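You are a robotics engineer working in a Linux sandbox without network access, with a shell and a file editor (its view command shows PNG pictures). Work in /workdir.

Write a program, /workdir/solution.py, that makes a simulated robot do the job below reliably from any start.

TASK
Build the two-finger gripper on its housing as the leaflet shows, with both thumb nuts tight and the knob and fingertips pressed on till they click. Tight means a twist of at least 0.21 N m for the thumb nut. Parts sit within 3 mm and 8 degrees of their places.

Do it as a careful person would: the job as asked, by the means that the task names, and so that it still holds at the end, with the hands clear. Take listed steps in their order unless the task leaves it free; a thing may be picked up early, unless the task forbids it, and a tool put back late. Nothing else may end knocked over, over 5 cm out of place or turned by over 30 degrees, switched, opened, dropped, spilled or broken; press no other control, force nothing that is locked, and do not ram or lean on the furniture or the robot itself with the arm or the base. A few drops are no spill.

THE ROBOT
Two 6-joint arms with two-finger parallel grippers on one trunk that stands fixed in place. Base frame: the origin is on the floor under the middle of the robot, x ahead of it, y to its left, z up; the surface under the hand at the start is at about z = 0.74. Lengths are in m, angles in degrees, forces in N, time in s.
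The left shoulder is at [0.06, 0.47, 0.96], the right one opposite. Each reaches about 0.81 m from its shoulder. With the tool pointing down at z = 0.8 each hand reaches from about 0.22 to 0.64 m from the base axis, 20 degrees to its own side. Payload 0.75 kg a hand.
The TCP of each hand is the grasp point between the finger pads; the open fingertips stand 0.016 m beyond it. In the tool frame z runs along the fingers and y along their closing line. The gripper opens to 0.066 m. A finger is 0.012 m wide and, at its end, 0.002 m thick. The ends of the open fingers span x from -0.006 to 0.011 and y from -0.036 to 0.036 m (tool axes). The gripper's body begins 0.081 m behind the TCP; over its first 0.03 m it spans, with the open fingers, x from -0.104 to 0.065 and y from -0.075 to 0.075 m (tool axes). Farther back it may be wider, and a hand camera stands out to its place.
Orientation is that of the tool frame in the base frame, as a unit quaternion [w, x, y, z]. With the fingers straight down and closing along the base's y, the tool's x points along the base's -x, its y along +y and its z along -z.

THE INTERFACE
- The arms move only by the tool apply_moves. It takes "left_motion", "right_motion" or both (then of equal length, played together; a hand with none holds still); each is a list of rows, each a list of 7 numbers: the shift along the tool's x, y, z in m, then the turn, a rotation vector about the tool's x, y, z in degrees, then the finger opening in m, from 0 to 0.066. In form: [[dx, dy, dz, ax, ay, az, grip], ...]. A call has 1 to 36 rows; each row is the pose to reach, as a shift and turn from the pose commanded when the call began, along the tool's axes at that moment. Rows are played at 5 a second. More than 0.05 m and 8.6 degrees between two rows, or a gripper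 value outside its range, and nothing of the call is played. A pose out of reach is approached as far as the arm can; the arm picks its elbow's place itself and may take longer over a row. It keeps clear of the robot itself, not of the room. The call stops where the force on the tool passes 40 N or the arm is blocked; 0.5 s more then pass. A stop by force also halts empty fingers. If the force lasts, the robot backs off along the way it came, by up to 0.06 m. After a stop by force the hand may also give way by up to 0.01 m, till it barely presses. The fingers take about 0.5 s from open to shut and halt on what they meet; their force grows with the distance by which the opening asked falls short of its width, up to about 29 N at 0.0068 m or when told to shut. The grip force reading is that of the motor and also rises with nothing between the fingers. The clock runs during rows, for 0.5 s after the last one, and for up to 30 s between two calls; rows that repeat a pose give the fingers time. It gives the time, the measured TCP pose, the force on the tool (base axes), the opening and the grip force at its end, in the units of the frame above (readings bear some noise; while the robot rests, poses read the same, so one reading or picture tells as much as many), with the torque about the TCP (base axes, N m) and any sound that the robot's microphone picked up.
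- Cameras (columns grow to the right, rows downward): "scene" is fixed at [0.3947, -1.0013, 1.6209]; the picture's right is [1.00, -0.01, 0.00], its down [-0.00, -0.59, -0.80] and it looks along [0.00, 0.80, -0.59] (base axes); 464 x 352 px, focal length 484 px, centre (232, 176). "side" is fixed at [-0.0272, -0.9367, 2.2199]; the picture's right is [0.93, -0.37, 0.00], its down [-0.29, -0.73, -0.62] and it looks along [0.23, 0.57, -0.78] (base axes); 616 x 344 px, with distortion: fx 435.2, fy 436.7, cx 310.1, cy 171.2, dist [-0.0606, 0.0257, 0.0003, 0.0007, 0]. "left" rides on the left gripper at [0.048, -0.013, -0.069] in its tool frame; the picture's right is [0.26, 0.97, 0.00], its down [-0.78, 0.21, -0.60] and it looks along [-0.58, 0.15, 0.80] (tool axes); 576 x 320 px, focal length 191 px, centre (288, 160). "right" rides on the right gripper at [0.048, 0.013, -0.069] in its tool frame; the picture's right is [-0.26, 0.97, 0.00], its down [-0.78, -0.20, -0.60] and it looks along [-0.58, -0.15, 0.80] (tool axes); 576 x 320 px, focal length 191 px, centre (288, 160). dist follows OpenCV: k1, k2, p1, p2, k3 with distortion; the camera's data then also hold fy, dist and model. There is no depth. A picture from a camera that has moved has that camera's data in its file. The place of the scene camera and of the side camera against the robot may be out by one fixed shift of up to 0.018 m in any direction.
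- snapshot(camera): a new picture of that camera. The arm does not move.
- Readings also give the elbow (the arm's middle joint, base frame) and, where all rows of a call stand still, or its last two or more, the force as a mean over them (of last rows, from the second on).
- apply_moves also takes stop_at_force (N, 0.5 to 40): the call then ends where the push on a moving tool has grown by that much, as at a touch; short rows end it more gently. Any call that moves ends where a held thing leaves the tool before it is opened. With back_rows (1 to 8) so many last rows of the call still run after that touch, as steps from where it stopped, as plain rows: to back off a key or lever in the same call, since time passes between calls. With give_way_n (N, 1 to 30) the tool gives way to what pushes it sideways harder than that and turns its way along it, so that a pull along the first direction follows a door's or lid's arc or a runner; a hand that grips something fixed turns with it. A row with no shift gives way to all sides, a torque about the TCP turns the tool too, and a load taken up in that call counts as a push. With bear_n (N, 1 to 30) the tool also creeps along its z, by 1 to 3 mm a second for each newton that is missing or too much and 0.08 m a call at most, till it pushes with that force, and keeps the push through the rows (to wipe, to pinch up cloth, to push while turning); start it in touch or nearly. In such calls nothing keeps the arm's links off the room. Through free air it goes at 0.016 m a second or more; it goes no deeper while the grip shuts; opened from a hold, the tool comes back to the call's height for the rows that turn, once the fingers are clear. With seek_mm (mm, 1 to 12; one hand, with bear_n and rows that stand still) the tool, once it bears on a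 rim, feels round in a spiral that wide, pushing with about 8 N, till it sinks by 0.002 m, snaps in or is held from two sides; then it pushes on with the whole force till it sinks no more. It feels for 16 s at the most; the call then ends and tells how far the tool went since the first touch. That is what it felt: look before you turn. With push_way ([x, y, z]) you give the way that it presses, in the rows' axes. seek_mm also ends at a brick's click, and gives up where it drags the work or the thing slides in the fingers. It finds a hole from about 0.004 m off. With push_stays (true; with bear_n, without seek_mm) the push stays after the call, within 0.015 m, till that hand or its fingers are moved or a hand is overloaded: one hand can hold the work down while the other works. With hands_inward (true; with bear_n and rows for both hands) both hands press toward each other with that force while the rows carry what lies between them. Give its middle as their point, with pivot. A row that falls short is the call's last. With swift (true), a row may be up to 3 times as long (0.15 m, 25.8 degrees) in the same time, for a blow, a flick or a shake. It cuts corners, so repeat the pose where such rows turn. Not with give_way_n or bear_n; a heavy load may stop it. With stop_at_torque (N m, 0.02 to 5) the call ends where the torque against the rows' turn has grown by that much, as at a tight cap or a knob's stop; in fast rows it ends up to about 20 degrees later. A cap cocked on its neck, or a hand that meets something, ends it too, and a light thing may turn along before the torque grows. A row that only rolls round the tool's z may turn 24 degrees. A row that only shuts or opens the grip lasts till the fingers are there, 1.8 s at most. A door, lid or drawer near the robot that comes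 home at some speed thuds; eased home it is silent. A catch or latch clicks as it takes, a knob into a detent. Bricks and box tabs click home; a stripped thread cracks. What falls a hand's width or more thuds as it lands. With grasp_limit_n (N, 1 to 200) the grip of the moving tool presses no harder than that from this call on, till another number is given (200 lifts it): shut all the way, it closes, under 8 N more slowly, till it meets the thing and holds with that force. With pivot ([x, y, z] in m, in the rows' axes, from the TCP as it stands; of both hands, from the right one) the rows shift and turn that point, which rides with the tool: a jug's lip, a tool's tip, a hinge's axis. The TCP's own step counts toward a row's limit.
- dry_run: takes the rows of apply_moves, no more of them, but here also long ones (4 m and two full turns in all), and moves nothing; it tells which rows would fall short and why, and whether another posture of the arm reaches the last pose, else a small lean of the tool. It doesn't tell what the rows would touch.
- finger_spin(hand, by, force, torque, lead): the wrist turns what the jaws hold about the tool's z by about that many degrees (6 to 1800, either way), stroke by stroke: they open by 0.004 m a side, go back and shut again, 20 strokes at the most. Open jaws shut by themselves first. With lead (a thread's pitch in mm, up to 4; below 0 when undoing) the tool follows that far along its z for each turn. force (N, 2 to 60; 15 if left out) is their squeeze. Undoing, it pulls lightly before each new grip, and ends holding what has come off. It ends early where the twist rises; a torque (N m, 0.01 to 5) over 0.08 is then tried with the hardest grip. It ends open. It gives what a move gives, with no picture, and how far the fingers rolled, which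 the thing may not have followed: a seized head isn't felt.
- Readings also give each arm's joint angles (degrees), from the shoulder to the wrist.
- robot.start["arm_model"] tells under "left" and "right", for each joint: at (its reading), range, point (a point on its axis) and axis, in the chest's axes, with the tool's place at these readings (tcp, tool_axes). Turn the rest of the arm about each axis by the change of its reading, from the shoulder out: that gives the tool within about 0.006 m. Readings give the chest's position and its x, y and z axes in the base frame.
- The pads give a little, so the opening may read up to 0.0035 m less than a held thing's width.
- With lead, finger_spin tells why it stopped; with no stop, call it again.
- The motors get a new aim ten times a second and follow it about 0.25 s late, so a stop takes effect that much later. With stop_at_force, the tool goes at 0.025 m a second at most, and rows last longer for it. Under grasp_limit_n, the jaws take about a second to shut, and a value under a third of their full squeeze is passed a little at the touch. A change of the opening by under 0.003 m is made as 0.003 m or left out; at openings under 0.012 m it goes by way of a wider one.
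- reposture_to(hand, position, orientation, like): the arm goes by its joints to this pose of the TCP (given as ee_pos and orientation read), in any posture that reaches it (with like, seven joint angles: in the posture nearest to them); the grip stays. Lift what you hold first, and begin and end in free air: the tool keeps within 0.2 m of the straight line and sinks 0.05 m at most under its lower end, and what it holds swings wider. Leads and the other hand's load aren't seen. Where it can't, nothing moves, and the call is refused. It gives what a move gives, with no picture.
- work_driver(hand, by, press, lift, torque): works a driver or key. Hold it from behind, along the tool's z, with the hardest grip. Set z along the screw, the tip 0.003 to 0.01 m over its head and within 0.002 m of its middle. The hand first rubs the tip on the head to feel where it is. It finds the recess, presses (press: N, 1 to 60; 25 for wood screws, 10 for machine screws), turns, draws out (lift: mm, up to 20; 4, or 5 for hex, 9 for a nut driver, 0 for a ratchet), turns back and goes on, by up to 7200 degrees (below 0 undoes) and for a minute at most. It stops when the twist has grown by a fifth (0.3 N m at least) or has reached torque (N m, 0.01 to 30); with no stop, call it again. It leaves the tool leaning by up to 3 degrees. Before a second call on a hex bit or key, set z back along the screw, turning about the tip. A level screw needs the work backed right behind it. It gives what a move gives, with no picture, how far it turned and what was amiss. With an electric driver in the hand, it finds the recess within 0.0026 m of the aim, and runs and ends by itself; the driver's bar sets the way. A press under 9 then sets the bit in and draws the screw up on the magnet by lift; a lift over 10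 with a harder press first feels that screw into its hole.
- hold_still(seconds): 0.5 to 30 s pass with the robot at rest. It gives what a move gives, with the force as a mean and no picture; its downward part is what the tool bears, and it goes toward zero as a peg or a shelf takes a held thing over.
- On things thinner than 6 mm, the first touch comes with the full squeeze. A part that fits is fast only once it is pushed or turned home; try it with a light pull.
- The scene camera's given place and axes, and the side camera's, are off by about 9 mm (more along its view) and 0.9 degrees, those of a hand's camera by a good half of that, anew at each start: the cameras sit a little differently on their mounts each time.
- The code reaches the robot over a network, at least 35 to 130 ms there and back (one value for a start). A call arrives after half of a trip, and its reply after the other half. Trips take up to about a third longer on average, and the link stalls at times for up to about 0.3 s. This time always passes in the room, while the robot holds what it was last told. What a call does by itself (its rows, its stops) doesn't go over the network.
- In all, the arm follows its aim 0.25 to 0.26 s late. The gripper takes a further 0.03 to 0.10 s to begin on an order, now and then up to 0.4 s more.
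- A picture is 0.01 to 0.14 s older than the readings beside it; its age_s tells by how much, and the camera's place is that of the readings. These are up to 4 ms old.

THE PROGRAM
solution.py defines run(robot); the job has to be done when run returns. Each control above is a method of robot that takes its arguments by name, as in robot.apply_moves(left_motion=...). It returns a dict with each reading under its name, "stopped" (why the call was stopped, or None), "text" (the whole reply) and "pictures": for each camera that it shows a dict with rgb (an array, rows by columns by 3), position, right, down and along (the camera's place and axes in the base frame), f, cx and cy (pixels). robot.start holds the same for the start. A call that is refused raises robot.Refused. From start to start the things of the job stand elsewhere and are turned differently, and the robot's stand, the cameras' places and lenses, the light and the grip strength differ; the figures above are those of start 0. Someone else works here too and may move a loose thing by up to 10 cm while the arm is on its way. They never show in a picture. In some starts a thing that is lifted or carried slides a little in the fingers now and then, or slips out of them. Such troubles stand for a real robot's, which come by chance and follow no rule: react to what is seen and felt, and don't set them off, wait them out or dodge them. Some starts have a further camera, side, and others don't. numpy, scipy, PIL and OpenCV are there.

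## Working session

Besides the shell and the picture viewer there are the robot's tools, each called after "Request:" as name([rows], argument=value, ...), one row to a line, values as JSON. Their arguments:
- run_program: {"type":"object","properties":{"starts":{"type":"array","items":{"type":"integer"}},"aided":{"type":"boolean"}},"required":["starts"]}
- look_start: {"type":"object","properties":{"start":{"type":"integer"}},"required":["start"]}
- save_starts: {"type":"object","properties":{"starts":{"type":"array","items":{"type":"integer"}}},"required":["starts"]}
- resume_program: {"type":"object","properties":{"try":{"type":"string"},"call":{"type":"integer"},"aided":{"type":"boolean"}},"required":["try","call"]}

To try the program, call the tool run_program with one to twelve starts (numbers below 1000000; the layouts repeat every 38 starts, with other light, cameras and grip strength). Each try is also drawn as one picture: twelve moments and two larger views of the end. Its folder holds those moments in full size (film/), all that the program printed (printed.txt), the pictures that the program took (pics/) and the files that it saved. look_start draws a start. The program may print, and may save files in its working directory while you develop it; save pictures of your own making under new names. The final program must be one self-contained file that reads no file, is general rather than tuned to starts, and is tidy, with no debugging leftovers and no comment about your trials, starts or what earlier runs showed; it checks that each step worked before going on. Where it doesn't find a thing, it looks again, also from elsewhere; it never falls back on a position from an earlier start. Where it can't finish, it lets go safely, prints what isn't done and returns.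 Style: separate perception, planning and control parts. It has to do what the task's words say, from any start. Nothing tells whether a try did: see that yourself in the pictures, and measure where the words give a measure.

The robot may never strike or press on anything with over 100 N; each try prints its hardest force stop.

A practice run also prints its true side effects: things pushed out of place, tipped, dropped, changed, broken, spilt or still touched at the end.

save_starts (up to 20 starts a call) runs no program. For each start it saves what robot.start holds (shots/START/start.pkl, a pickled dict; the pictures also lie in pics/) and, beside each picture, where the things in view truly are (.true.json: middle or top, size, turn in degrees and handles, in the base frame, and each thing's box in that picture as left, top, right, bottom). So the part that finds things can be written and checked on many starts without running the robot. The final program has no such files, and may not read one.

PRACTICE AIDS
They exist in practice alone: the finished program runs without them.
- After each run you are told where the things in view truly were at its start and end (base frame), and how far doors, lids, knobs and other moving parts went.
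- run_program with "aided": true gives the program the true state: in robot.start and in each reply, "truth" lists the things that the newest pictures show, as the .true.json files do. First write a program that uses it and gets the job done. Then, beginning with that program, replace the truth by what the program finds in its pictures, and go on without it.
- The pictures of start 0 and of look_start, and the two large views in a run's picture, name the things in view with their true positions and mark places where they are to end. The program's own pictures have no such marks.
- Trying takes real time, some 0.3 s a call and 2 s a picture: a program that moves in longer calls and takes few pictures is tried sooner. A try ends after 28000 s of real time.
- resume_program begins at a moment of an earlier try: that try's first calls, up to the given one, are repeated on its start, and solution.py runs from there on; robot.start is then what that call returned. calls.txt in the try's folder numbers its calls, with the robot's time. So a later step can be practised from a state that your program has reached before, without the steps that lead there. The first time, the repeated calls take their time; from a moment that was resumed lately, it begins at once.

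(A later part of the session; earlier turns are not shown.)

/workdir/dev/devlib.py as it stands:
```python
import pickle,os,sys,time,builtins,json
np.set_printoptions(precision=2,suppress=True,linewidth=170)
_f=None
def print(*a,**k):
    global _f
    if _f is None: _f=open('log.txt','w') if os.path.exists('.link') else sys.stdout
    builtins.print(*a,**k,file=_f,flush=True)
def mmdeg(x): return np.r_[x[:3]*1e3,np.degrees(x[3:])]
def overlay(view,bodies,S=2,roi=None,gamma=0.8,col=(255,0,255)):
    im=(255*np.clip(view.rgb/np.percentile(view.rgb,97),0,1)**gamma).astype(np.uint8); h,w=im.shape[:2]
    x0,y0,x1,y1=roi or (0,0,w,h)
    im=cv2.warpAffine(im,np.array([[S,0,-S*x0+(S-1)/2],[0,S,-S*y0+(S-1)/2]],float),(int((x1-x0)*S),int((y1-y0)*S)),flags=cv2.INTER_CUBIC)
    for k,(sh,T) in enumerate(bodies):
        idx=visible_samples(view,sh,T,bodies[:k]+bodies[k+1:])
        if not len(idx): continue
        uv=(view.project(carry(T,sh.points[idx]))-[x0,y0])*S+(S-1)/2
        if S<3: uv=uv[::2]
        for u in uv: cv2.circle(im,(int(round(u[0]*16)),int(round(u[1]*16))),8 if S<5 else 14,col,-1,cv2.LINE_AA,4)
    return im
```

Request:
run_program(starts=[0,1,2,3,4,5,6,7,8,9,10,11], aided=true)

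```text
start 0: the program ran to its end; ended at 243 s after 164 calls; force stops 0; side effects: none; picture: runs/033_start0/film.png
truly, at the start (base frame, m): gripper housing middle [0.418, 0.128, 0.792], turned -162.0 degrees; motor middle [0.27, 0.315, 0.772], turned 71.0 degrees; driver board middle [0.555, 0.332, 0.756], turned -167.0 degrees; capacitor middle [0.235, 0.185, 0.756], turned 51.0 degrees; rack guide middle [0.314, 0.436, 0.755], turned -145.0 degrees; gripper cover middle [0.472, 0.342, 0.744], turned -115.0 degrees; pinion middle [0.43, -0.168, 0.76], turned -56.0 degrees; guide bush middle [0.463, -0.274, 0.748], turned 49.0 degrees; toothed rack middle [0.606, -0.286, 0.76], turned -117.0 degrees; thick washer middle [0.268, -0.019, 0.766], turned -94.0 degrees; gripper finger middle [0.205, 0.042, 0.772], turned -136.0 degrees; dowel pin middle [0.317, 0.257, 0.753], turned -46.0 degrees; toothed rack middle [0.292, -0.247, 0.76], turned 130.0 degrees; thick washer middle [0.265, -0.065, 0.766], turned -94.0 degrees; gripper finger middle [0.492, 0.002, 0.772], turned 168.0 degrees; pinion knob middle [0.402, -0.073, 0.746], turned 102.0 degrees
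truly, at the end (base frame, m): gripper housing middle [0.418, 0.128, 0.792], turned -162.0 degrees; motor middle [0.27, 0.315, 0.772], turned 71.0 degrees; driver board middle [0.377, 0.219, 0.746], turned 105.0 degrees; capacitor middle [0.264, 0.205, 0.748], turned 120.0 degrees; rack guide middle [0.314, 0.436, 0.755], turned -145.0 degrees; gripper cover middle [0.472, 0.342, 0.744], turned -115.0 degrees; pinion middle [0.43, -0.168, 0.76], turned -56.0 degrees; guide bush middle [0.339, -0.137, 0.748], turned 64.0 degrees; dowel pin middle [0.244, 0.126, 0.753], turned 17.0 degrees; toothed rack middle [0.606, -0.286, 0.76], turned -117.0 degrees; gripper finger middle [0.205, 0.042, 0.772], turned -136.0 degrees; toothed rack middle [0.292, -0.247, 0.76], turned 130.0 degrees; gripper finger middle [0.492, 0.002, 0.772], turned 168.0 degrees; pinion knob middle [0.402, -0.073, 0.746], turned 102.0 degrees; thumb nut middle [0.206, -0.02, 0.752], turned -132.0 degrees; fingertip middle [0.524, -0.214, 0.751], turned 26.0 degrees

start 1: the program ran to its end; ended at 228 s after 150 calls; force stops 0; side effects: none; picture: runs/033_start1/film.png
truly, at the start (base frame, m): gripper housing middle [0.449, -0.042, 0.792], turned -93.0 degrees; motor middle [0.362, -0.031, 0.772], turned -91.0 degrees; driver board middle [0.314, 0.339, 0.756], turned 170.0 degrees; capacitor middle [0.421, 0.151, 0.756], turned -83.0 degrees; rack guide middle [0.46, 0.284, 0.755], turned -104.0 degrees; gripper cover middle [0.663, 0.32, 0.744], turned 96.0 degrees; pinion middle [0.473, -0.348, 0.76], turned 153.0 degrees; guide bush middle [0.536, -0.148, 0.748], turned 17.0 degrees; dowel pin middle [0.294, -0.173, 0.753], turned 11.0 degrees; toothed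 rack middle [0.558, -0.41, 0.76], turned 104.0 degrees; thick washer middle [0.276, -0.005, 0.766], turned -105.0 degrees; gripper finger middle [0.439, -0.199, 0.772], turned -113.0 degrees; dowel pin middle [0.24, 0.145, 0.753], turned -148.0 degrees; toothed rack middle [0.592, -0.043, 0.76], turned -90.0 degrees; thick washer middle [0.265, -0.049, 0.766], turned -105.0 degrees; gripper finger middle [0.237, -0.135, 0.772], turned 175.0 degrees
truly, at the end (base frame, m): gripper housing middle [0.449, -0.042, 0.792], turned -93.0 degrees; motor middle [0.362, -0.031, 0.772], turned -91.0 degrees; driver board middle [0.314, 0.339, 0.756], turned 170.0 degrees; capacitor middle [0.421, 0.151, 0.756], turned -83.0 degrees; rack guide middle [0.46, 0.284, 0.755], turned -104.0 degrees; gripper cover middle [0.663, 0.32, 0.744], turned 96.0 degrees; pinion middle [0.508, -0.217, 0.76], turned 158.0 degrees; guide bush middle [0.536, -0.148, 0.748], turned 17.0 degrees; dowel pin middle [0.294, -0.173, 0.753], turned 11.0 degrees; toothed rack middle [0.558, -0.41, 0.76], turned 104.0 degrees; thick washer middle [0.276, -0.005, 0.766], turned -105.0 degrees; gripper finger middle [0.439, -0.199, 0.772], turned -113.0 degrees; dowel pin middle [0.34, 0.166, 0.745], turned -45.0 degrees; toothed rack middle [0.592, -0.043, 0.76], turned -90.0 degrees; thick washer middle [0.265, -0.049, 0.766], turned -105.0 degrees; gripper finger middle [0.237, -0.135, 0.772], turned 175.0 degrees

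start 2: the program ran to its end; ended at 222 s after 138 calls; force stops 0; side effects: none; picture: runs/033_start2/film.png
truly, at the start (base frame, m): gripper housing middle [0.462, -0.05, 0.792], turned -89.0 degrees; motor middle [0.312, 0.282, 0.772], turned 21.0 degrees; driver board middle [0.423, 0.355, 0.756], turned -72.0 degrees; capacitor middle [0.35, 0.228, 0.756], turned 175.0 degrees; rack guide middle [0.439, 0.166, 0.755], turned -83.0 degrees; gripper cover middle [0.572, 0.178, 0.744], turned 72.0 degrees; pinion middle [0.601, -0.311, 0.76], turned -177.0 degrees; guide bush middle [0.5, -0.197, 0.748], turned 145.0 degrees; toothed rack middle [0.348, -0.355, 0.76], turned 115.0 degrees; thick washer middle [0.303, -0.079, 0.766], turned -86.0 degrees; gripper finger middle [0.363, -0.092, 0.772], turned 42.0 degrees; dowel pin middle [0.557, -0.032, 0.753], turned -83.0 degrees; toothed rack middle [0.512, -0.317, 0.76], turned 131.0 degrees; thick washer middle [0.306, -0.124, 0.766], turned -86.0 degrees; gripper finger middle [0.375, -0.248, 0.772], turned 66.0 degrees; pinion knob middle [0.568, -0.218, 0.746], turned -9.0 degrees
truly, at the end (base frame, m): gripper housing middle [0.462, -0.05, 0.792], turned -89.0 degrees; motor middle [0.312, 0.282, 0.772], turned 21.0 degrees; driver board middle [0.423, 0.355, 0.756], turned -72.0 degrees; capacitor middle [0.35, 0.228, 0.756], turned 175.0 degrees; rack guide middle [0.439, 0.166, 0.755], turned -83.0 degrees; gripper cover middle [0.572, 0.178, 0.744], turned 72.0 degrees; pinion middle [0.601, -0.311, 0.76], turned -177.0 degrees; guide bush middle [0.5, -0.197, 0.748], turned 145.0 degrees; dowel pin middle [0.239, -0.142, 0.753], turned 117.0 degrees; toothed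 rack middle [0.348, -0.355, 0.76], turned 115.0 degrees; thick washer middle [0.301, -0.076, 0.766], turned -86.0 degrees; gripper finger middle [0.301, -0.22, 0.772], turned 60.0 degrees; dowel pin middle [0.557, -0.032, 0.753], turned -83.0 degrees; toothed rack middle [0.512, -0.317, 0.76], turned 131.0 degrees; thick washer middle [0.304, -0.121, 0.766], turned -86.0 degrees; gripper finger middle [0.375, -0.248, 0.772], turned 66.0 degrees

start 3: the program ran to its end; ended at 331 s after 177 calls; force stops 0; side effects: none; picture: runs/033_start3/film.png
truly, at the start (base frame, m): gripper housing middle [0.465, 0.021, 0.792], turned -91.0 degrees; motor middle [0.343, 0.157, 0.772], turned 1.0 degrees; driver board middle [0.272, 0.356, 0.756], turned 159.0 degrees; capacitor middle [0.255, 0.123, 0.756], turned -136.0 degrees; rack guide middle [0.472, 0.187, 0.755], turned -4.0 degrees; gripper cover middle [0.535, 0.35, 0.744], turned 90.0 degrees; pinion middle [0.335, -0.137, 0.76], turned 78.0 degrees; guide bush middle [0.609, -0.188, 0.748], turned -69.0 degrees; dowel pin middle [0.277, 0.248, 0.753], turned -7.0 degrees; toothed rack middle [0.443, -0.245, 0.76], turned 18.0 degrees; thick washer middle [0.314, 0.003, 0.766], turned -90.0 degrees; gripper finger middle [0.243, 0.046, 0.772], turned -54.0 degrees; dowel pin middle [0.281, -0.144, 0.753], turned -98.0 degrees; toothed rack middle [0.599, -0.118, 0.76], turned 157.0 degrees; thick washer middle [0.314, -0.043, 0.766], turned -90.0 degrees; gripper finger middle [0.464, -0.127, 0.772], turned 176.0 degrees
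truly, at the end (base frame, m): gripper housing middle [0.465, 0.021, 0.792], turned -91.0 degrees; motor middle [0.329, 0.142, 0.756], turned 69.0 degrees; driver board middle [0.272, 0.356, 0.756], turned 159.0 degrees; capacitor middle [0.255, 0.123, 0.756], turned -136.0 degrees; rack guide middle [0.472, 0.187, 0.755], turned -4.0 degrees; gripper cover middle [0.535, 0.35, 0.744], turned 90.0 degrees; pinion middle [0.335, -0.137, 0.76], turned 78.0 degrees; guide bush middle [0.609, -0.188, 0.748], turned -69.0 degrees; dowel pin middle [0.277, 0.248, 0.753], turned -7.0 degrees; toothed rack middle [0.443, -0.245, 0.76], turned 18.0 degrees; thick washer middle [0.358, 0.282, 0.742], turned -75.0 degrees; gripper finger middle [0.243, 0.046, 0.772], turned -54.0 degrees; dowel pin middle [0.281, -0.144, 0.753], turned -98.0 degrees; toothed rack middle [0.546, -0.168, 0.76], turned 87.0 degrees; thick washer middle [0.313, -0.042, 0.766], turned -90.0 degrees; gripper finger middle [0.464, -0.127, 0.772], turned 176.0 degrees

start 4: the program ran to its end; ended at 269 s after 176 calls; force stops 0; side effects: none; picture: runs/033_start4/film.png
truly, at the start (base frame, m): gripper housing middle [0.38, -0.055, 0.792], turned 86.0 degrees; motor middle [0.401, 0.367, 0.772], turned -4.0 degrees; driver board middle [0.343, 0.096, 0.756], turned 62.0 degrees; capacitor middle [0.596, 0.313, 0.756], turned 61.0 degrees; rack guide middle [0.309, 0.222, 0.755], turned 57.0 degrees; gripper cover middle [0.519, 0.253, 0.744], turned -95.0 degrees; pinion middle [0.571, -0.398, 0.76], turned -103.0 degrees; guide bush middle [0.468, -0.15, 0.748], turned 36.0 degrees; dowel pin middle [0.577, 0.036, 0.753], turned -47.0 degrees; toothed rack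 middle [0.245, -0.166, 0.76], turned 124.0 degrees; thick washer middle [0.242, -0.017, 0.766], turned -101.0 degrees; gripper finger middle [0.295, -0.375, 0.772], turned 71.0 degrees; dowel pin middle [0.369, 0.41, 0.753], turned 25.0 degrees; toothed rack middle [0.39, -0.251, 0.76], turned 77.0 degrees; thick washer middle [0.233, -0.062, 0.766], turned -101.0 degrees; gripper finger middle [0.218, -0.347, 0.772], turned -6.0 degrees
truly, at the end (base frame, m): gripper housing middle [0.38, -0.055, 0.792], turned 86.0 degrees; motor middle [0.401, 0.367, 0.772], turned -4.0 degrees; driver board middle [0.377, 0.141, 0.756], turned 46.0 degrees; capacitor middle [0.461, 0.097, 0.748], turned 130.0 degrees; rack guide middle [0.295, 0.311, 0.755], turned 53.0 degrees; gripper cover middle [0.519, 0.253, 0.744], turned -95.0 degrees; pinion middle [0.571, -0.398, 0.76], turned -103.0 degrees; guide bush middle [0.5, -0.136, 0.748], turned 21.0 degrees; dowel pin middle [0.577, 0.036, 0.753], turned -47.0 degrees; toothed rack middle [0.245, -0.166, 0.76], turned 124.0 degrees; thick washer middle [0.242, -0.017, 0.766], turned -101.0 degrees; gripper finger middle [0.295, -0.375, 0.772], turned 71.0 degrees; dowel pin middle [0.369, 0.41, 0.753], turned 25.0 degrees; toothed rack middle [0.39, -0.251, 0.76], turned 77.0 degrees; thick washer middle [0.233, -0.062, 0.766], turned -101.0 degrees; gripper finger middle [0.218, -0.347, 0.772], turned -6.0 degrees

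start 5: the program ran to its end; ended at 236 s after 148 calls; force stops 0; side effects: none; picture: runs/033_start5/film.png
truly, at the start (base frame, m): gripper housing middle [0.468, 0.001, 0.792], turned 105.0 degrees; motor middle [0.234, 0.205, 0.772], turned 131.0 degrees; driver board middle [0.331, 0.274, 0.756], turned -35.0 degrees; capacitor middle [0.318, 0.18, 0.756], turned -172.0 degrees; rack guide middle [0.369, 0.456, 0.755], turned 154.0 degrees; gripper cover middle [0.49, 0.225, 0.744], turned -173.0 degrees; pinion middle [0.331, -0.032, 0.76], turned -35.0 degrees; guide bush middle [0.207, -0.159, 0.748], turned 10.0 degrees; toothed rack middle [0.429, -0.308, 0.76], turned -12.0 degrees; thick washer middle [0.248, -0.03, 0.766], turned -79.0 degrees; gripper finger middle [0.513, -0.292, 0.772], turned -3.0 degrees; dowel pin middle [0.317, 0.029, 0.753], turned -132.0 degrees; toothed rack middle [0.475, -0.233, 0.76], turned 27.0 degrees; thick washer middle [0.257, -0.076, 0.766], turned -79.0 degrees; gripper finger middle [0.351, -0.226, 0.772], turned -115.0 degrees; pinion knob middle [0.353, -0.087, 0.746], turned 7.0 degrees
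truly, at the end (base frame, m): gripper housing middle [0.468, 0.001, 0.792], turned 105.0 degrees; motor middle [0.234, 0.205, 0.772], turned 131.0 degrees; driver board middle [0.331, 0.274, 0.756], turned -35.0 degrees; capacitor middle [0.318, 0.18, 0.756], turned -172.0 degrees; rack guide middle [0.369, 0.456, 0.755], turned 154.0 degrees; gripper cover middle [0.49, 0.225, 0.744], turned -173.0 degrees; pinion middle [0.381, -0.031, 0.76], turned -28.0 degrees; guide bush middle [0.207, -0.159, 0.748], turned 10.0 degrees; toothed rack middle [0.429, -0.308, 0.76], turned -12.0 degrees; thick washer middle [0.248, -0.03, 0.766], turned -79.0 degrees; gripper finger middle [0.513, -0.292, 0.772], turned -3.0 degrees; dowel pin middle [0.335, 0.034, 0.745], turned -56.0 degrees; toothed rack middle [0.475, -0.233, 0.76], turned 27.0 degrees; thick washer middle [0.257, -0.076, 0.766], turned -79.0 degrees; gripper finger middle [0.351, -0.226, 0.772], turned -115.0 degrees; pinion knob middle [0.353, -0.087, 0.746], turned 7.0 degrees

start 6: the program ran to its end; ended at 388 s after 177 calls; force stops 0; side effects: none; picture: runs/033_start6/film.png
truly, at the start (base frame, m): gripper housing middle [0.454, 0.13, 0.792], turned -85.0 degrees; motor middle [0.313, 0.387, 0.772], turned 123.0 degrees; driver board middle [0.448, 0.519, 0.756], turned 148.0 degrees; capacitor middle [0.343, 0.323, 0.756], turned 168.0 degrees; rack guide middle [0.43, 0.337, 0.755], turned -111.0 degrees; gripper cover middle [0.569, 0.383, 0.744], turned 74.0 degrees; pinion middle [0.547, -0.156, 0.76], turned 158.0 degrees; guide bush middle [0.551, 0.064, 0.748], turned 93.0 degrees; dowel pin middle [0.285, -0.017, 0.753], turned -32.0 degrees; toothed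 rack middle [0.434, -0.088, 0.76], turned 81.0 degrees; thick washer middle [0.304, 0.093, 0.766], turned -88.0 degrees; gripper finger middle [0.638, 0.061, 0.772], turned 13.0 degrees; dowel pin middle [0.36, 0.13, 0.753], turned 11.0 degrees; toothed rack middle [0.544, -0.305, 0.76], turned 108.0 degrees; thick washer middle [0.306, 0.047, 0.766], turned -88.0 degrees; gripper finger middle [0.525, -0.084, 0.772], turned -13.0 degrees
truly, at the end (base frame, m): gripper housing middle [0.454, 0.13, 0.792], turned -85.0 degrees; motor middle [0.313, 0.387, 0.772], turned 123.0 degrees; driver board middle [0.448, 0.519, 0.756], turned 148.0 degrees; capacitor middle [0.343, 0.323, 0.756], turned 168.0 degrees; rack guide middle [0.43, 0.337, 0.755], turned -111.0 degrees; gripper cover middle [0.569, 0.383, 0.744], turned 74.0 degrees; pinion middle [0.547, -0.156, 0.76], turned 158.0 degrees; guide bush middle [0.551, 0.064, 0.748], turned 93.0 degrees; dowel pin middle [0.285, -0.017, 0.753], turned -32.0 degrees; toothed rack middle [0.371, -0.152, 0.76], turned 88.0 degrees; thick washer middle [0.304, 0.093, 0.766], turned -88.0 degrees; gripper finger middle [0.638, 0.061, 0.772], turned 13.0 degrees; dowel pin middle [0.36, 0.13, 0.753], turned 11.0 degrees; toothed rack middle [0.544, -0.305, 0.76], turned 108.0 degrees; thick washer middle [0.306, 0.047, 0.766], turned -88.0 degrees; gripper finger middle [0.37, -0.006, 0.751], turned 78.0 degrees

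start 7: the program ran to its end; ended at 300 s after 183 calls; force stops 0; side effects: none; picture: runs/033_start7/film.png
truly, at the start (base frame, m): gripper housing middle [0.499, -0.081, 0.792], turned -88.0 degrees; motor middle [0.356, -0.151, 0.772], turned -147.0 degrees; driver board middle [0.545, 0.36, 0.756], turned 18.0 degrees; capacitor middle [0.658, 0.105, 0.756], turned 99.0 degrees; rack guide middle [0.355, 0.227, 0.755], turned -96.0 degrees; gripper cover middle [0.526, 0.206, 0.744], turned -179.0 degrees; pinion middle [0.548, -0.242, 0.76], turned 91.0 degrees; guide bush middle [0.466, -0.221, 0.748], turned 33.0 degrees; dowel pin middle [0.455, 0.333, 0.753], turned 169.0 degrees; toothed rack middle [0.489, 0.077, 0.76], turned 112.0 degrees; thick washer middle [0.359, -0.03, 0.766], turned -88.0 degrees; gripper finger middle [0.633, -0.132, 0.772], turned 3.0 degrees; dowel pin middle [0.558, 0.075, 0.753], turned -154.0 degrees; toothed rack middle [0.438, -0.353, 0.76], turned -133.0 degrees; thick washer middle [0.361, -0.076, 0.766], turned -88.0 degrees; gripper finger middle [0.442, -0.278, 0.772], turned -179.0 degrees
truly, at the end (base frame, m): gripper housing middle [0.499, -0.081, 0.792], turned -88.0 degrees; motor middle [0.322, -0.199, 0.772], turned -162.0 degrees; driver board middle [0.545, 0.36, 0.756], turned 18.0 degrees; capacitor middle [0.658, 0.105, 0.756], turned 99.0 degrees; rack guide middle [0.355, 0.227, 0.755], turned -96.0 degrees; gripper cover middle [0.526, 0.206, 0.744], turned -179.0 degrees; pinion middle [0.548, -0.242, 0.76], turned 91.0 degrees; guide bush middle [0.466, -0.221, 0.748], turned 33.0 degrees; dowel pin middle [0.455, 0.333, 0.753], turned 169.0 degrees; toothed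 rack middle [0.466, 0.066, 0.76], turned 165.0 degrees; thick washer middle [0.304, -0.124, 0.742], turned -151.0 degrees; gripper finger middle [0.633, -0.132, 0.772], turned 3.0 degrees; dowel pin middle [0.558, 0.075, 0.753], turned -154.0 degrees; toothed rack middle [0.438, -0.353, 0.76], turned -133.0 degrees; thick washer middle [0.361, -0.077, 0.766], turned -88.0 degrees; gripper finger middle [0.442, -0.278, 0.772], turned -179.0 degrees

start 8: the program ran to its end; ended at 241 s after 166 calls; force stops 0; side effects: none; picture: runs/033_start8/film.png
truly, at the start (base frame, m): gripper housing middle [0.477, 0.063, 0.792], turned 6.0 degrees; motor middle [0.532, -0.077, 0.772], turned 157.0 degrees; driver board middle [0.313, 0.102, 0.756], turned 146.0 degrees; capacitor middle [0.47, 0.296, 0.756], turned -157.0 degrees; rack guide middle [0.377, 0.316, 0.755], turned -80.0 degrees; gripper cover middle [0.556, 0.226, 0.744], turned -113.0 degrees; pinion middle [0.494, -0.167, 0.76], turned 87.0 degrees; guide bush middle [0.324, -0.294, 0.748], turned -129.0 degrees; dowel pin middle [0.368, -0.281, 0.753], turned 118.0 degrees; toothed rack middle [0.429, -0.047, 0.76], turned 153.0 degrees; thick washer middle [0.264, -0.114, 0.766], turned -92.0 degrees; gripper finger middle [0.27, -0.309, 0.772], turned 109.0 degrees; dowel pin middle [0.46, -0.127, 0.753], turned 67.0 degrees; toothed rack middle [0.597, -0.241, 0.76], turned 166.0 degrees; thick washer middle [0.263, -0.16, 0.766], turned -92.0 degrees; gripper finger middle [0.416, -0.2, 0.772], turned -123.0 degrees
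truly, at the end (base frame, m): gripper housing middle [0.477, 0.063, 0.792], turned 6.0 degrees; motor middle [0.532, -0.077, 0.772], turned 157.0 degrees; driver board middle [0.304, 0.075, 0.757], turned -151.0 degrees; capacitor middle [0.406, 0.176, 0.748], turned 132.0 degrees; rack guide middle [0.377, 0.316, 0.755], turned -80.0 degrees; gripper cover middle [0.556, 0.226, 0.744], turned -113.0 degrees; pinion middle [0.494, -0.167, 0.76], turned 87.0 degrees; guide bush middle [0.343, -0.141, 0.748], turned 2.0 degrees; dowel pin middle [0.368, -0.281, 0.753], turned 118.0 degrees; toothed rack middle [0.429, -0.047, 0.76], turned 153.0 degrees; thick washer middle [0.264, -0.114, 0.766], turned -92.0 degrees; gripper finger middle [0.27, -0.309, 0.772], turned 109.0 degrees; dowel pin middle [0.46, -0.127, 0.753], turned 67.0 degrees; toothed rack middle [0.597, -0.241, 0.76], turned 166.0 degrees; thick washer middle [0.263, -0.16, 0.766], turned -92.0 degrees; gripper finger middle [0.416, -0.2, 0.772], turned -123.0 degrees

start 9: the program ran to its end; ended at 227 s after 146 calls; force stops 0; side effects: none; picture: runs/033_start9/film.png
truly, at the start (base frame, m): gripper housing middle [0.454, 0.053, 0.792], turned -91.0 degrees; motor middle [0.449, 0.385, 0.772], turned -78.0 degrees; driver board middle [0.354, 0.108, 0.756], turned -157.0 degrees; capacitor middle [0.341, 0.329, 0.756], turned -170.0 degrees; rack guide middle [0.42, 0.24, 0.755], turned -1.0 degrees; gripper cover middle [0.573, 0.274, 0.744], turned -84.0 degrees; pinion middle [0.271, -0.111, 0.76], turned -20.0 degrees; guide bush middle [0.503, -0.097, 0.748], turned -134.0 degrees; dowel pin middle [0.428, -0.087, 0.753], turned -62.0 degrees; toothed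 rack middle [0.49, -0.301, 0.76], turned -40.0 degrees; thick washer middle [0.296, 0.135, 0.766], turned -84.0 degrees; gripper finger middle [0.362, 0.039, 0.772], turned -80.0 degrees; dowel pin middle [0.346, -0.001, 0.753], turned -115.0 degrees; toothed rack middle [0.332, -0.293, 0.76], turned -119.0 degrees; thick washer middle [0.3, 0.09, 0.766], turned -84.0 degrees; gripper finger middle [0.624, -0.314, 0.772], turned -49.0 degrees
truly, at the end (base frame, m): gripper housing middle [0.454, 0.053, 0.792], turned -91.0 degrees; motor middle [0.449, 0.385, 0.772], turned -78.0 degrees; driver board middle [0.354, 0.108, 0.756], turned -157.0 degrees; capacitor middle [0.341, 0.329, 0.756], turned -170.0 degrees; rack guide middle [0.42, 0.24, 0.755], turned -1.0 degrees; gripper cover middle [0.573, 0.274, 0.744], turned -84.0 degrees; pinion middle [0.362, -0.111, 0.76], turned -18.0 degrees; guide bush middle [0.503, -0.097, 0.748], turned -134.0 degrees; dowel pin middle [0.428, -0.087, 0.753], turned -62.0 degrees; toothed rack middle [0.49, -0.301, 0.76], turned -40.0 degrees; thick washer middle [0.296, 0.135, 0.766], turned -84.0 degrees; gripper finger middle [0.362, 0.039, 0.772], turned -80.0 degrees; dowel pin middle [0.284, -0.08, 0.753], turned -84.0 degrees; toothed rack middle [0.332, -0.293, 0.76], turned -119.0 degrees; thick washer middle [0.3, 0.09, 0.766], turned -84.0 degrees; gripper finger middle [0.624, -0.314, 0.772], turned -49.0 degrees

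start 10: the program ran to its end; ended at 260 s after 162 calls; force stops 0; side effects: none; picture: runs/033_start10/film.png
truly, at the start (base frame, m): gripper housing middle [0.483, 0.074, 0.792], turned 145.0 degrees; motor middle [0.302, 0.491, 0.772], turned -125.0 degrees; driver board middle [0.257, 0.136, 0.756], turned -83.0 degrees; capacitor middle [0.391, 0.225, 0.756], turned 7.0 degrees; rack guide middle [0.438, 0.376, 0.755], turned -85.0 degrees; gripper cover middle [0.588, 0.327, 0.744], turned 110.0 degrees; pinion middle [0.409, -0.221, 0.76], turned 115.0 degrees; guide bush middle [0.505, -0.246, 0.748], turned -28.0 degrees; dowel pin middle [0.461, 0.237, 0.753], turned -35.0 degrees; toothed rack middle [0.603, -0.069, 0.76], turned 12.0 degrees; thick washer middle [0.319, 0.066, 0.766], turned -90.0 degrees; gripper finger middle [0.628, -0.219, 0.772], turned 67.0 degrees; dowel pin middle [0.343, 0.348, 0.753], turned -92.0 degrees; toothed rack middle [0.586, -0.275, 0.76], turned 174.0 degrees; thick washer middle [0.319, 0.02, 0.766], turned -90.0 degrees; gripper finger middle [0.49, -0.181, 0.772], turned -125.0 degrees
truly, at the end (base frame, m): gripper housing middle [0.483, 0.074, 0.792], turned 145.0 degrees; motor middle [0.302, 0.491, 0.772], turned -125.0 degrees; driver board middle [0.257, 0.136, 0.756], turned -83.0 degrees; capacitor middle [0.391, 0.225, 0.756], turned 7.0 degrees; rack guide middle [0.438, 0.376, 0.755], turned -85.0 degrees; gripper cover middle [0.588, 0.327, 0.744], turned 110.0 degrees; pinion middle [0.409, -0.221, 0.76], turned 115.0 degrees; guide bush middle [0.505, -0.246, 0.748], turned -28.0 degrees; dowel pin middle [0.461, 0.237, 0.753], turned -35.0 degrees; toothed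 rack middle [0.603, -0.069, 0.76], turned 12.0 degrees; thick washer middle [0.319, 0.066, 0.766], turned -90.0 degrees; gripper finger middle [0.628, -0.219, 0.772], turned 67.0 degrees; dowel pin middle [0.343, 0.348, 0.753], turned -92.0 degrees; toothed rack middle [0.586, -0.275, 0.76], turned 174.0 degrees; thick washer middle [0.319, 0.02, 0.766], turned -90.0 degrees; gripper finger middle [0.472, -0.16, 0.751], turned -135.0 degrees

start 11: the program ran to its end; ended at 339 s after 190 calls; force stops 0; side effects: none; picture: runs/033_start11/film.png
truly, at the start (base frame, m): gripper housing middle [0.522, 0.027, 0.792], turned -117.0 degrees; motor middle [0.316, 0.147, 0.772], turned 7.0 degrees; driver board middle [0.302, 0.23, 0.756], turned -125.0 degrees; capacitor middle [0.269, 0.374, 0.756], turned 51.0 degrees; rack guide middle [0.466, 0.23, 0.755], turned -83.0 degrees; gripper cover middle [0.573, 0.258, 0.744], turned -80.0 degrees; pinion middle [0.391, -0.365, 0.76], turned 34.0 degrees; guide bush middle [0.251, -0.208, 0.748], turned 152.0 degrees; dowel pin middle [0.332, -0.011, 0.753], turned 0.0 degrees; toothed rack middle [0.36, -0.08, 0.76], turned 105.0 degrees; thick washer middle [0.266, -0.041, 0.766], turned -88.0 degrees; gripper finger middle [0.535, -0.331, 0.772], turned 151.0 degrees; dowel pin middle [0.412, 0.103, 0.753], turned 156.0 degrees; toothed rack middle [0.449, -0.423, 0.76], turned 5.0 degrees; thick washer middle [0.268, -0.087, 0.766], turned -88.0 degrees; gripper finger middle [0.414, -0.302, 0.772], turned -94.0 degrees
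truly, at the end (base frame, m): gripper housing middle [0.522, 0.027, 0.792], turned -117.0 degrees; motor middle [0.305, 0.14, 0.772], turned -58.0 degrees; driver board middle [0.302, 0.23, 0.756], turned -125.0 degrees; capacitor middle [0.269, 0.374, 0.756], turned 51.0 degrees; rack guide middle [0.466, 0.23, 0.755], turned -83.0 degrees; gripper cover middle [0.573, 0.258, 0.744], turned -80.0 degrees; pinion middle [0.391, -0.365, 0.76], turned 34.0 degrees; guide bush middle [0.251, -0.208, 0.748], turned 152.0 degrees; toothed rack middle [0.36, -0.08, 0.76], turned 105.0 degrees; thick washer middle [0.462, -0.174, 0.742], turned -120.0 degrees; gripper finger middle [0.535, -0.331, 0.772], turned 151.0 degrees; dowel pin middle [0.412, 0.103, 0.753], turned 156.0 degrees; toothed rack middle [0.467, -0.214, 0.76], turned 41.0 degrees; thick washer middle [0.268, -0.088, 0.766], turned -88.0 degrees; gripper finger middle [0.414, -0.302, 0.772], turned -94.0 degrees; pinion knob middle [0.73, -0.243, 0.746], turned -83.0 degrees
```

```bash
cd /workdir; for s in 0 1 2 3 4 5 6 7 8 9 10 11; do echo "== $s"; awk '/^TEST/{on=1} on' runs/033_start$s/log.txt | grep -E 'RESULT|FOUND|PLAN|SETBACK|heard|stopped|rise short|Error' | uniq -c | tr -s ' ' | cut -c1-110 | tr '\n' '|' | cut -c1-1000; echo; done
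```

```text
== 0
 1 FOUND tilt 90 [379.42 218.44 745.5 ]| 1 SETBACK the driver board can't be reached| 1 FOUND tilt 90 [379.42 218.44 745.5 ]| 1 SETBACK the driver board can't be reached| 1 FOUND tilt 90 [379.42 218.44 745.5 ]| 1 SETBACK the driver board can't be reached| 1 FOUND tilt 90 [379.42 218.44 745.5 ]| 1 SETBACK the driver board can't be reached| 1 FOUND tilt 90 [379.42 218.44 745.5 ]| 1 SETBACK the driver board can't be reached| 1 FOUND tilt 90 [379.42 218.44 745.5 ]| 1 SETBACK the driver board can't be reached| 1 FOUND tilt 90 [379.42 218.44 745.5 ]| 1 SETBACK the driver board can't be reached| 1 FOUND tilt 90 [379.42 218.44 745.5 ]| 1 SETBACK the driver board can't be reached| 1 FOUND tilt 90 [379.42 218.44 745.5 ]| 1 SETBACK the driver board can't be reached| 1 RESULT driver board FAILED the driver board can't be reached| 1 FOUND tilt 90 [264.4 203.65 747.74]| 1 SETBACK the capacitor can't be reached| 1 FOUND tilt 90 [264.4 203.65 747.74]| 1 SETBACK the capacitor can't be reached| 1 FOUND 

== 1
 1 FOUND tilt 90 [341.99 164.41 745.03]| 1 SETBACK the dowel pin can't be reached| 1 FOUND tilt 90 [341.99 164.41 745.03]| 1 SETBACK the dowel pin can't be reached| 1 FOUND tilt 90 [341.99 164.41 745.03]| 1 SETBACK the dowel pin can't be reached| 1 FOUND tilt 90 [341.99 164.41 745.03]| 1 SETBACK the dowel pin can't be reached| 1 FOUND tilt 90 [341.99 164.41 745.03]| 1 SETBACK the dowel pin can't be reached| 1 FOUND tilt 90 [341.99 164.41 745.03]| 1 SETBACK the dowel pin can't be reached| 1 FOUND tilt 90 [341.99 164.41 745.03]| 1 SETBACK the dowel pin can't be reached| 1 FOUND tilt 90 [341.99 164.41 745.03]| 1 SETBACK the dowel pin can't be reached| 1 FOUND tilt 90 [341.99 164.41 745.03]| 1 SETBACK the dowel pin can't be reached| 1 RESULT dowel pin FAILED the dowel pin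 can't be reached| 1 RESULT fingertip no tipping pose| 1 FOUND tilt 0 [ 508.27 -218.96 760. ]| 1 PLAN pinion right 8 True| 1 RESULT pinion ok [ 508.27 -218.96 760. ] tilt 0|

== 2
 1 FOUND tilt 0 [376.37 -4.58 746. ]| 1 PLAN knob right 8 True| 1 RESULT knob ok [376.37 -4.58 746. ] tilt 0| 1 RESULT finger no tipping pose| 1 FOUND tilt 0 [370.1 124.06 751.9 ]| 1 PLAN thumb nut right 29 True| 1 RESULT thumb nut ok [370.1 124.06 751.9 ] tilt 0|

== 3
 1 FOUND tilt 0 [ 543.33 -171.2 760. ]| 1 PLAN rack right 8 False| 1 RESULT rack ok [ 543.33 -171.2 760. ] tilt 0| 1 FOUND tilt 90 [329.01 139.86 755.95]| 1 SETBACK the motor can't be reached| 1 FOUND tilt 90 [329.01 139.86 755.95]| 1 SETBACK the motor can't be reached| 1 FOUND tilt 90 [329.01 139.86 755.95]| 1 SETBACK the motor can't be reached| 1 FOUND tilt 90 [329.01 139.86 755.95]| 1 SETBACK the motor can't be reached| 1 FOUND tilt 90 [329.01 139.86 755.95]| 1 SETBACK the motor can't be reached| 1 FOUND tilt 90 [329.01 139.86 755.95]| 1 SETBACK the motor can't be reached| 1 FOUND tilt 90 [329.01 139.86 755.95]| 1 SETBACK the motor can't be reached| 1 FOUND tilt 90 [329.01 139.86 755.95]| 1 SETBACK the motor can't be reached| 1 FOUND tilt 90 [329.01 139.86 755.95]| 1 SETBACK the motor can't be reached| 1 RESULT motor FAILED the motor can't be reached| 1 FOUND tilt 0 [311.83 1.85 765.97]| 1 PLAN washer right 8 True| 1 SETBACK the washer is not where it was| 1 REFOUND washer holder Fa

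== 4
 1 FOUND tilt 90 [465.11 96.29 747.74]| 1 SETBACK the capacitor can't be reached| 1 FOUND tilt 90 [465.11 96.29 747.74]| 1 SETBACK the capacitor can't be reached| 1 FOUND tilt 90 [465.11 96.29 747.74]| 1 SETBACK the capacitor can't be reached| 1 FOUND tilt 90 [465.11 96.29 747.74]| 1 SETBACK the capacitor can't be reached| 1 FOUND tilt 90 [465.11 96.29 747.74]| 1 SETBACK the capacitor can't be reached| 1 FOUND tilt 90 [465.11 96.29 747.74]| 1 SETBACK the capacitor can't be reached| 1 FOUND tilt 90 [465.11 96.29 747.74]| 1 SETBACK the capacitor can't be reached| 1 FOUND tilt 90 [465.11 96.29 747.74]| 1 SETBACK the capacitor can't be reached| 1 FOUND tilt 90 [465.11 96.29 747.74]| 1 SETBACK the capacitor can't be reached| 1 RESULT capacitor FAILED the capacitor can't be reached| 1 RESULT guide bush no tipping pose| 1 FOUND tilt 90 [379.83 120.62 745.5 ]| 1 PLAN driver board left 57 False| 1 RESULT driver board ok [381.3 140.51 756.3 ] tilt 0|

== 5
 1 FOUND tilt 0 [ 405.58 -166.58 750.5 ]| 1 KeyError: <<run_path>.Seat object at 0x7f55b9b356d0>| 1 RESULT fingertip FAILED <<run_path>.Seat object at 0x7f55b9b356d0>| 1 FOUND tilt 0 [383.39 -30.93 760. ]| 1 PLAN pinion left 22 True| 1 RESULT pinion ok [383.39 -30.93 760. ] tilt 0| 1 FOUND tilt 90 [337.33 33.73 745.03]| 1 SETBACK the dowel pin can't be reached| 1 FOUND tilt 90 [337.33 33.73 745.03]| 1 SETBACK the dowel pin can't be reached| 1 FOUND tilt 90 [337.33 33.73 745.03]| 1 SETBACK the dowel pin can't be reached| 1 FOUND tilt 90 [337.33 33.73 745.03]| 1 SETBACK the dowel pin can't be reached| 1 FOUND tilt 90 [337.33 33.73 745.03]| 1 SETBACK the dowel pin can't be reached| 1 FOUND tilt 90 [337.33 33.73 745.03]| 1 SETBACK the dowel pin can't be reached| 1 FOUND tilt 90 [337.33 33.73 745.03]| 1 SETBACK the dowel pin can't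 be reached| 1 FOUND tilt 90 [337.33 33.73 745.03]| 1 SETBACK the dowel pin can't be reached| 1 FOUND tilt 90 [337.33 33.73 745.03]| 1 SETBACK the dowel pin can't 

== 6
 1 FOUND tilt 92 [371.19 -2.44 750.91]| 1 KeyError: <<run_path>.Seat object at 0x7faf6099a3c0>| 1 RESULT finger FAILED <<run_path>.Seat object at 0x7faf6099a3c0>| 1 REFOUND rack False [-62.44 -64.75 -0. ]| 1 FOUND tilt 90 [ 267.59 -105.45 753.49]| 1 SETBACK the thumb nut can't be reached| 1 FOUND tilt 90 [ 267.59 -105.45 753.49]| 1 SETBACK the thumb nut can't be reached| 1 FOUND tilt 90 [ 267.59 -105.45 753.49]| 1 SETBACK the thumb nut can't be reached| 1 FOUND tilt 90 [ 267.59 -105.45 753.49]| 1 SETBACK the thumb nut can't be reached| 1 FOUND tilt 90 [ 267.59 -105.45 753.49]| 1 SETBACK the thumb nut can't be reached| 1 FOUND tilt 90 [ 267.59 -105.45 753.49]| 1 SETBACK the thumb nut can't be reached| 1 FOUND tilt 90 [ 267.59 -105.45 753.49]| 1 SETBACK the thumb nut can't be reached| 1 FOUND tilt 90 [ 267.59 -105.45 753.49]| 1 SETBACK the thumb nut can't be reached| 1 FOUND tilt 90 [ 267.59 -105.45 753.49]| 1 SETBACK the thumb nut can't be reached| 1 RESULT thumb nut FAILED the thumb nu

== 7
 1 FOUND tilt 90 [ 342.09 -194.03 755.95]| 1 PLAN motor right -57 False| 1 RESULT motor ok [ 319.62 -196.51 771.5 ] tilt 0| 1 FOUND tilt 0 [ 301.06 -120.21 741.95]| 1 PLAN washer right 0 True| 1 RESULT washer ok [ 299.8 -120.41 741.95] tilt 0| 1 FOUND tilt 0 [458.87 70.59 760. ]| 1 PLAN rack left 0 False| 1 RESULT rack ok [458.87 70.59 760. ] tilt 0|

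== 8
 1 FOUND tilt 72 [ 352.7 -123.25 750.55]| 1 PLAN guide bush right -36 False| 1 RESULT guide bush ok [ 340.49 -139.52 748.3 ] tilt 0| 1 RESULT driver board no tipping pose| 1 FOUND tilt 90 [401.56 180.6 747.74]| 1 SETBACK the capacitor can't be reached| 1 FOUND tilt 90 [401.56 180.6 747.74]| 1 SETBACK the capacitor can't be reached| 1 FOUND tilt 90 [401.56 180.6 747.74]| 1 SETBACK the capacitor can't be reached| 1 FOUND tilt 90 [401.56 180.6 747.74]| 1 SETBACK the capacitor can't be reached| 1 FOUND tilt 90 [401.56 180.6 747.74]| 1 SETBACK the capacitor can't be reached| 1 FOUND tilt 90 [401.56 180.6 747.74]| 1 SETBACK the capacitor can't be reached| 1 FOUND tilt 90 [401.56 180.6 747.74]| 1 SETBACK the capacitor can't be reached| 1 FOUND tilt 90 [401.56 180.6 747.74]| 1 SETBACK the capacitor can't be reached| 1 FOUND tilt 90 [401.56 180.6 747.74]| 1 SETBACK the capacitor can't be reached| 1 RESULT capacitor FAILED the capacitor can't be reached|

== 9
 1 FOUND tilt 0 [ 359.33 -109.68 760. ]| 1 PLAN pinion left 22 True| 1 RESULT pinion ok [ 359.33 -109.68 760. ] tilt 0| 1 RESULT dowel pin no tipping pose| 1 FOUND tilt 0 [ 435.95 -159.07 750.5 ]| 1 KeyError: <<run_path>.Seat object at 0x7f0ffd4016d0>| 1 RESULT fingertip FAILED <<run_path>.Seat object at 0x7f0ffd4016d0>|

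== 10
 1 FOUND tilt 71 [428.07 -39.43 752.7 ]| 1 PLAN thumb nut right 57 False| 1 RESULT thumb nut ok [440.01 -58.47 751.9 ] tilt 0| 1 FOUND tilt 0 [266.28 -78.71 746. ]| 1 PLAN knob left 8 True| 1 RESULT knob ok [266.28 -78.71 746. ] tilt 0| 1 FOUND tilt 92 [ 469.55 -157.04 750.91]| 1 KeyError: <<run_path>.Seat object at 0x7f6a7c0ba3c0>| 1 RESULT finger FAILED <<run_path>.Seat object at 0x7f6a7c0ba3c0>|

== 11
 1 FOUND tilt 0 [261.28 -43.78 765.94]| 1 PLAN washer right 15 True| 1 SETBACK the washer is not where it was| 1 REFOUND washer holder False [-0.2 1.08 0. ]| 1 REFOUND washer False [ 22.07 23. -14.51]| 1 FOUND tilt 90 [283.36 -20.92 751.44]| 1 SETBACK the washer can't be reached| 1 FOUND tilt 90 [283.36 -20.92 751.44]| 1 SETBACK the washer can't be reached| 1 FOUND tilt 90 [283.36 -20.92 751.44]| 1 SETBACK the washer can't be reached| 1 FOUND tilt 90 [283.36 -20.92 751.44]| 1 SETBACK the washer can't be reached| 1 FOUND tilt 90 [283.36 -20.92 751.44]| 1 SETBACK the washer can't be reached| 1 FOUND tilt 90 [283.36 -20.92 751.44]| 1 SETBACK the washer can't be reached| 1 FOUND tilt 90 [283.36 -20.92 751.44]| 1 SETBACK the washer can't be reached| 1 FOUND tilt 90 [283.36 -20.92 751.44]| 1 SETBACK the washer can't be reached| 1 rise short [ 0.45 -1.57 6.87 -0.41 -0.24 0.06]| 1 RESULT washer FAILED the washer can't be reached| 1 FOUND tilt 0 [ 462.57 -214.94 760. ]| 1 PLAN rack right 0 Fals
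```

```bash
cd /workdir && wc -l src/* && ls runs | tail -15 && cat dev/mk.sh
```

```text
    78 src/a_geometry.py
   154 src/b_shapes.py
    47 src/c_hand.py
   108 src/c_parts.py
    77 src/d_kinematics.py
   429 src/e_vision.py
   337 src/f_finding.py
    98 src/g_planning.py
   248 src/g_planning2.py
    78 src/g_planning3.py
   218 src/h_control.py
   209 src/i_cell.py
   629 src/j_job.py
  2710 total
031_start6
031_start7
032_start0
033_start0
033_start1
033_start10
033_start11
033_start2
033_start3
033_start4
033_start5
033_start6
033_start7
033_start8
033_start9
#!/bin/bash
# usage: mk.sh ["extra python"] -> solution.py (dev build);  mk.sh final -> clean build
cd /workdir
if [ "$1" = final ]; then cat src/[a-z]*.py | grep -v '#D$' > solution.py
else (cat src/[a-z]*.py; grep -v -E '^(_f=None|def print|    global _f|    if _f is None|    builtins.print)' dev/devlib.py; cat dev/hooks.py; echo "$1") > solution.py; fi
python3 -c "compile(open('solution.py').read(),'s','exec')"
```

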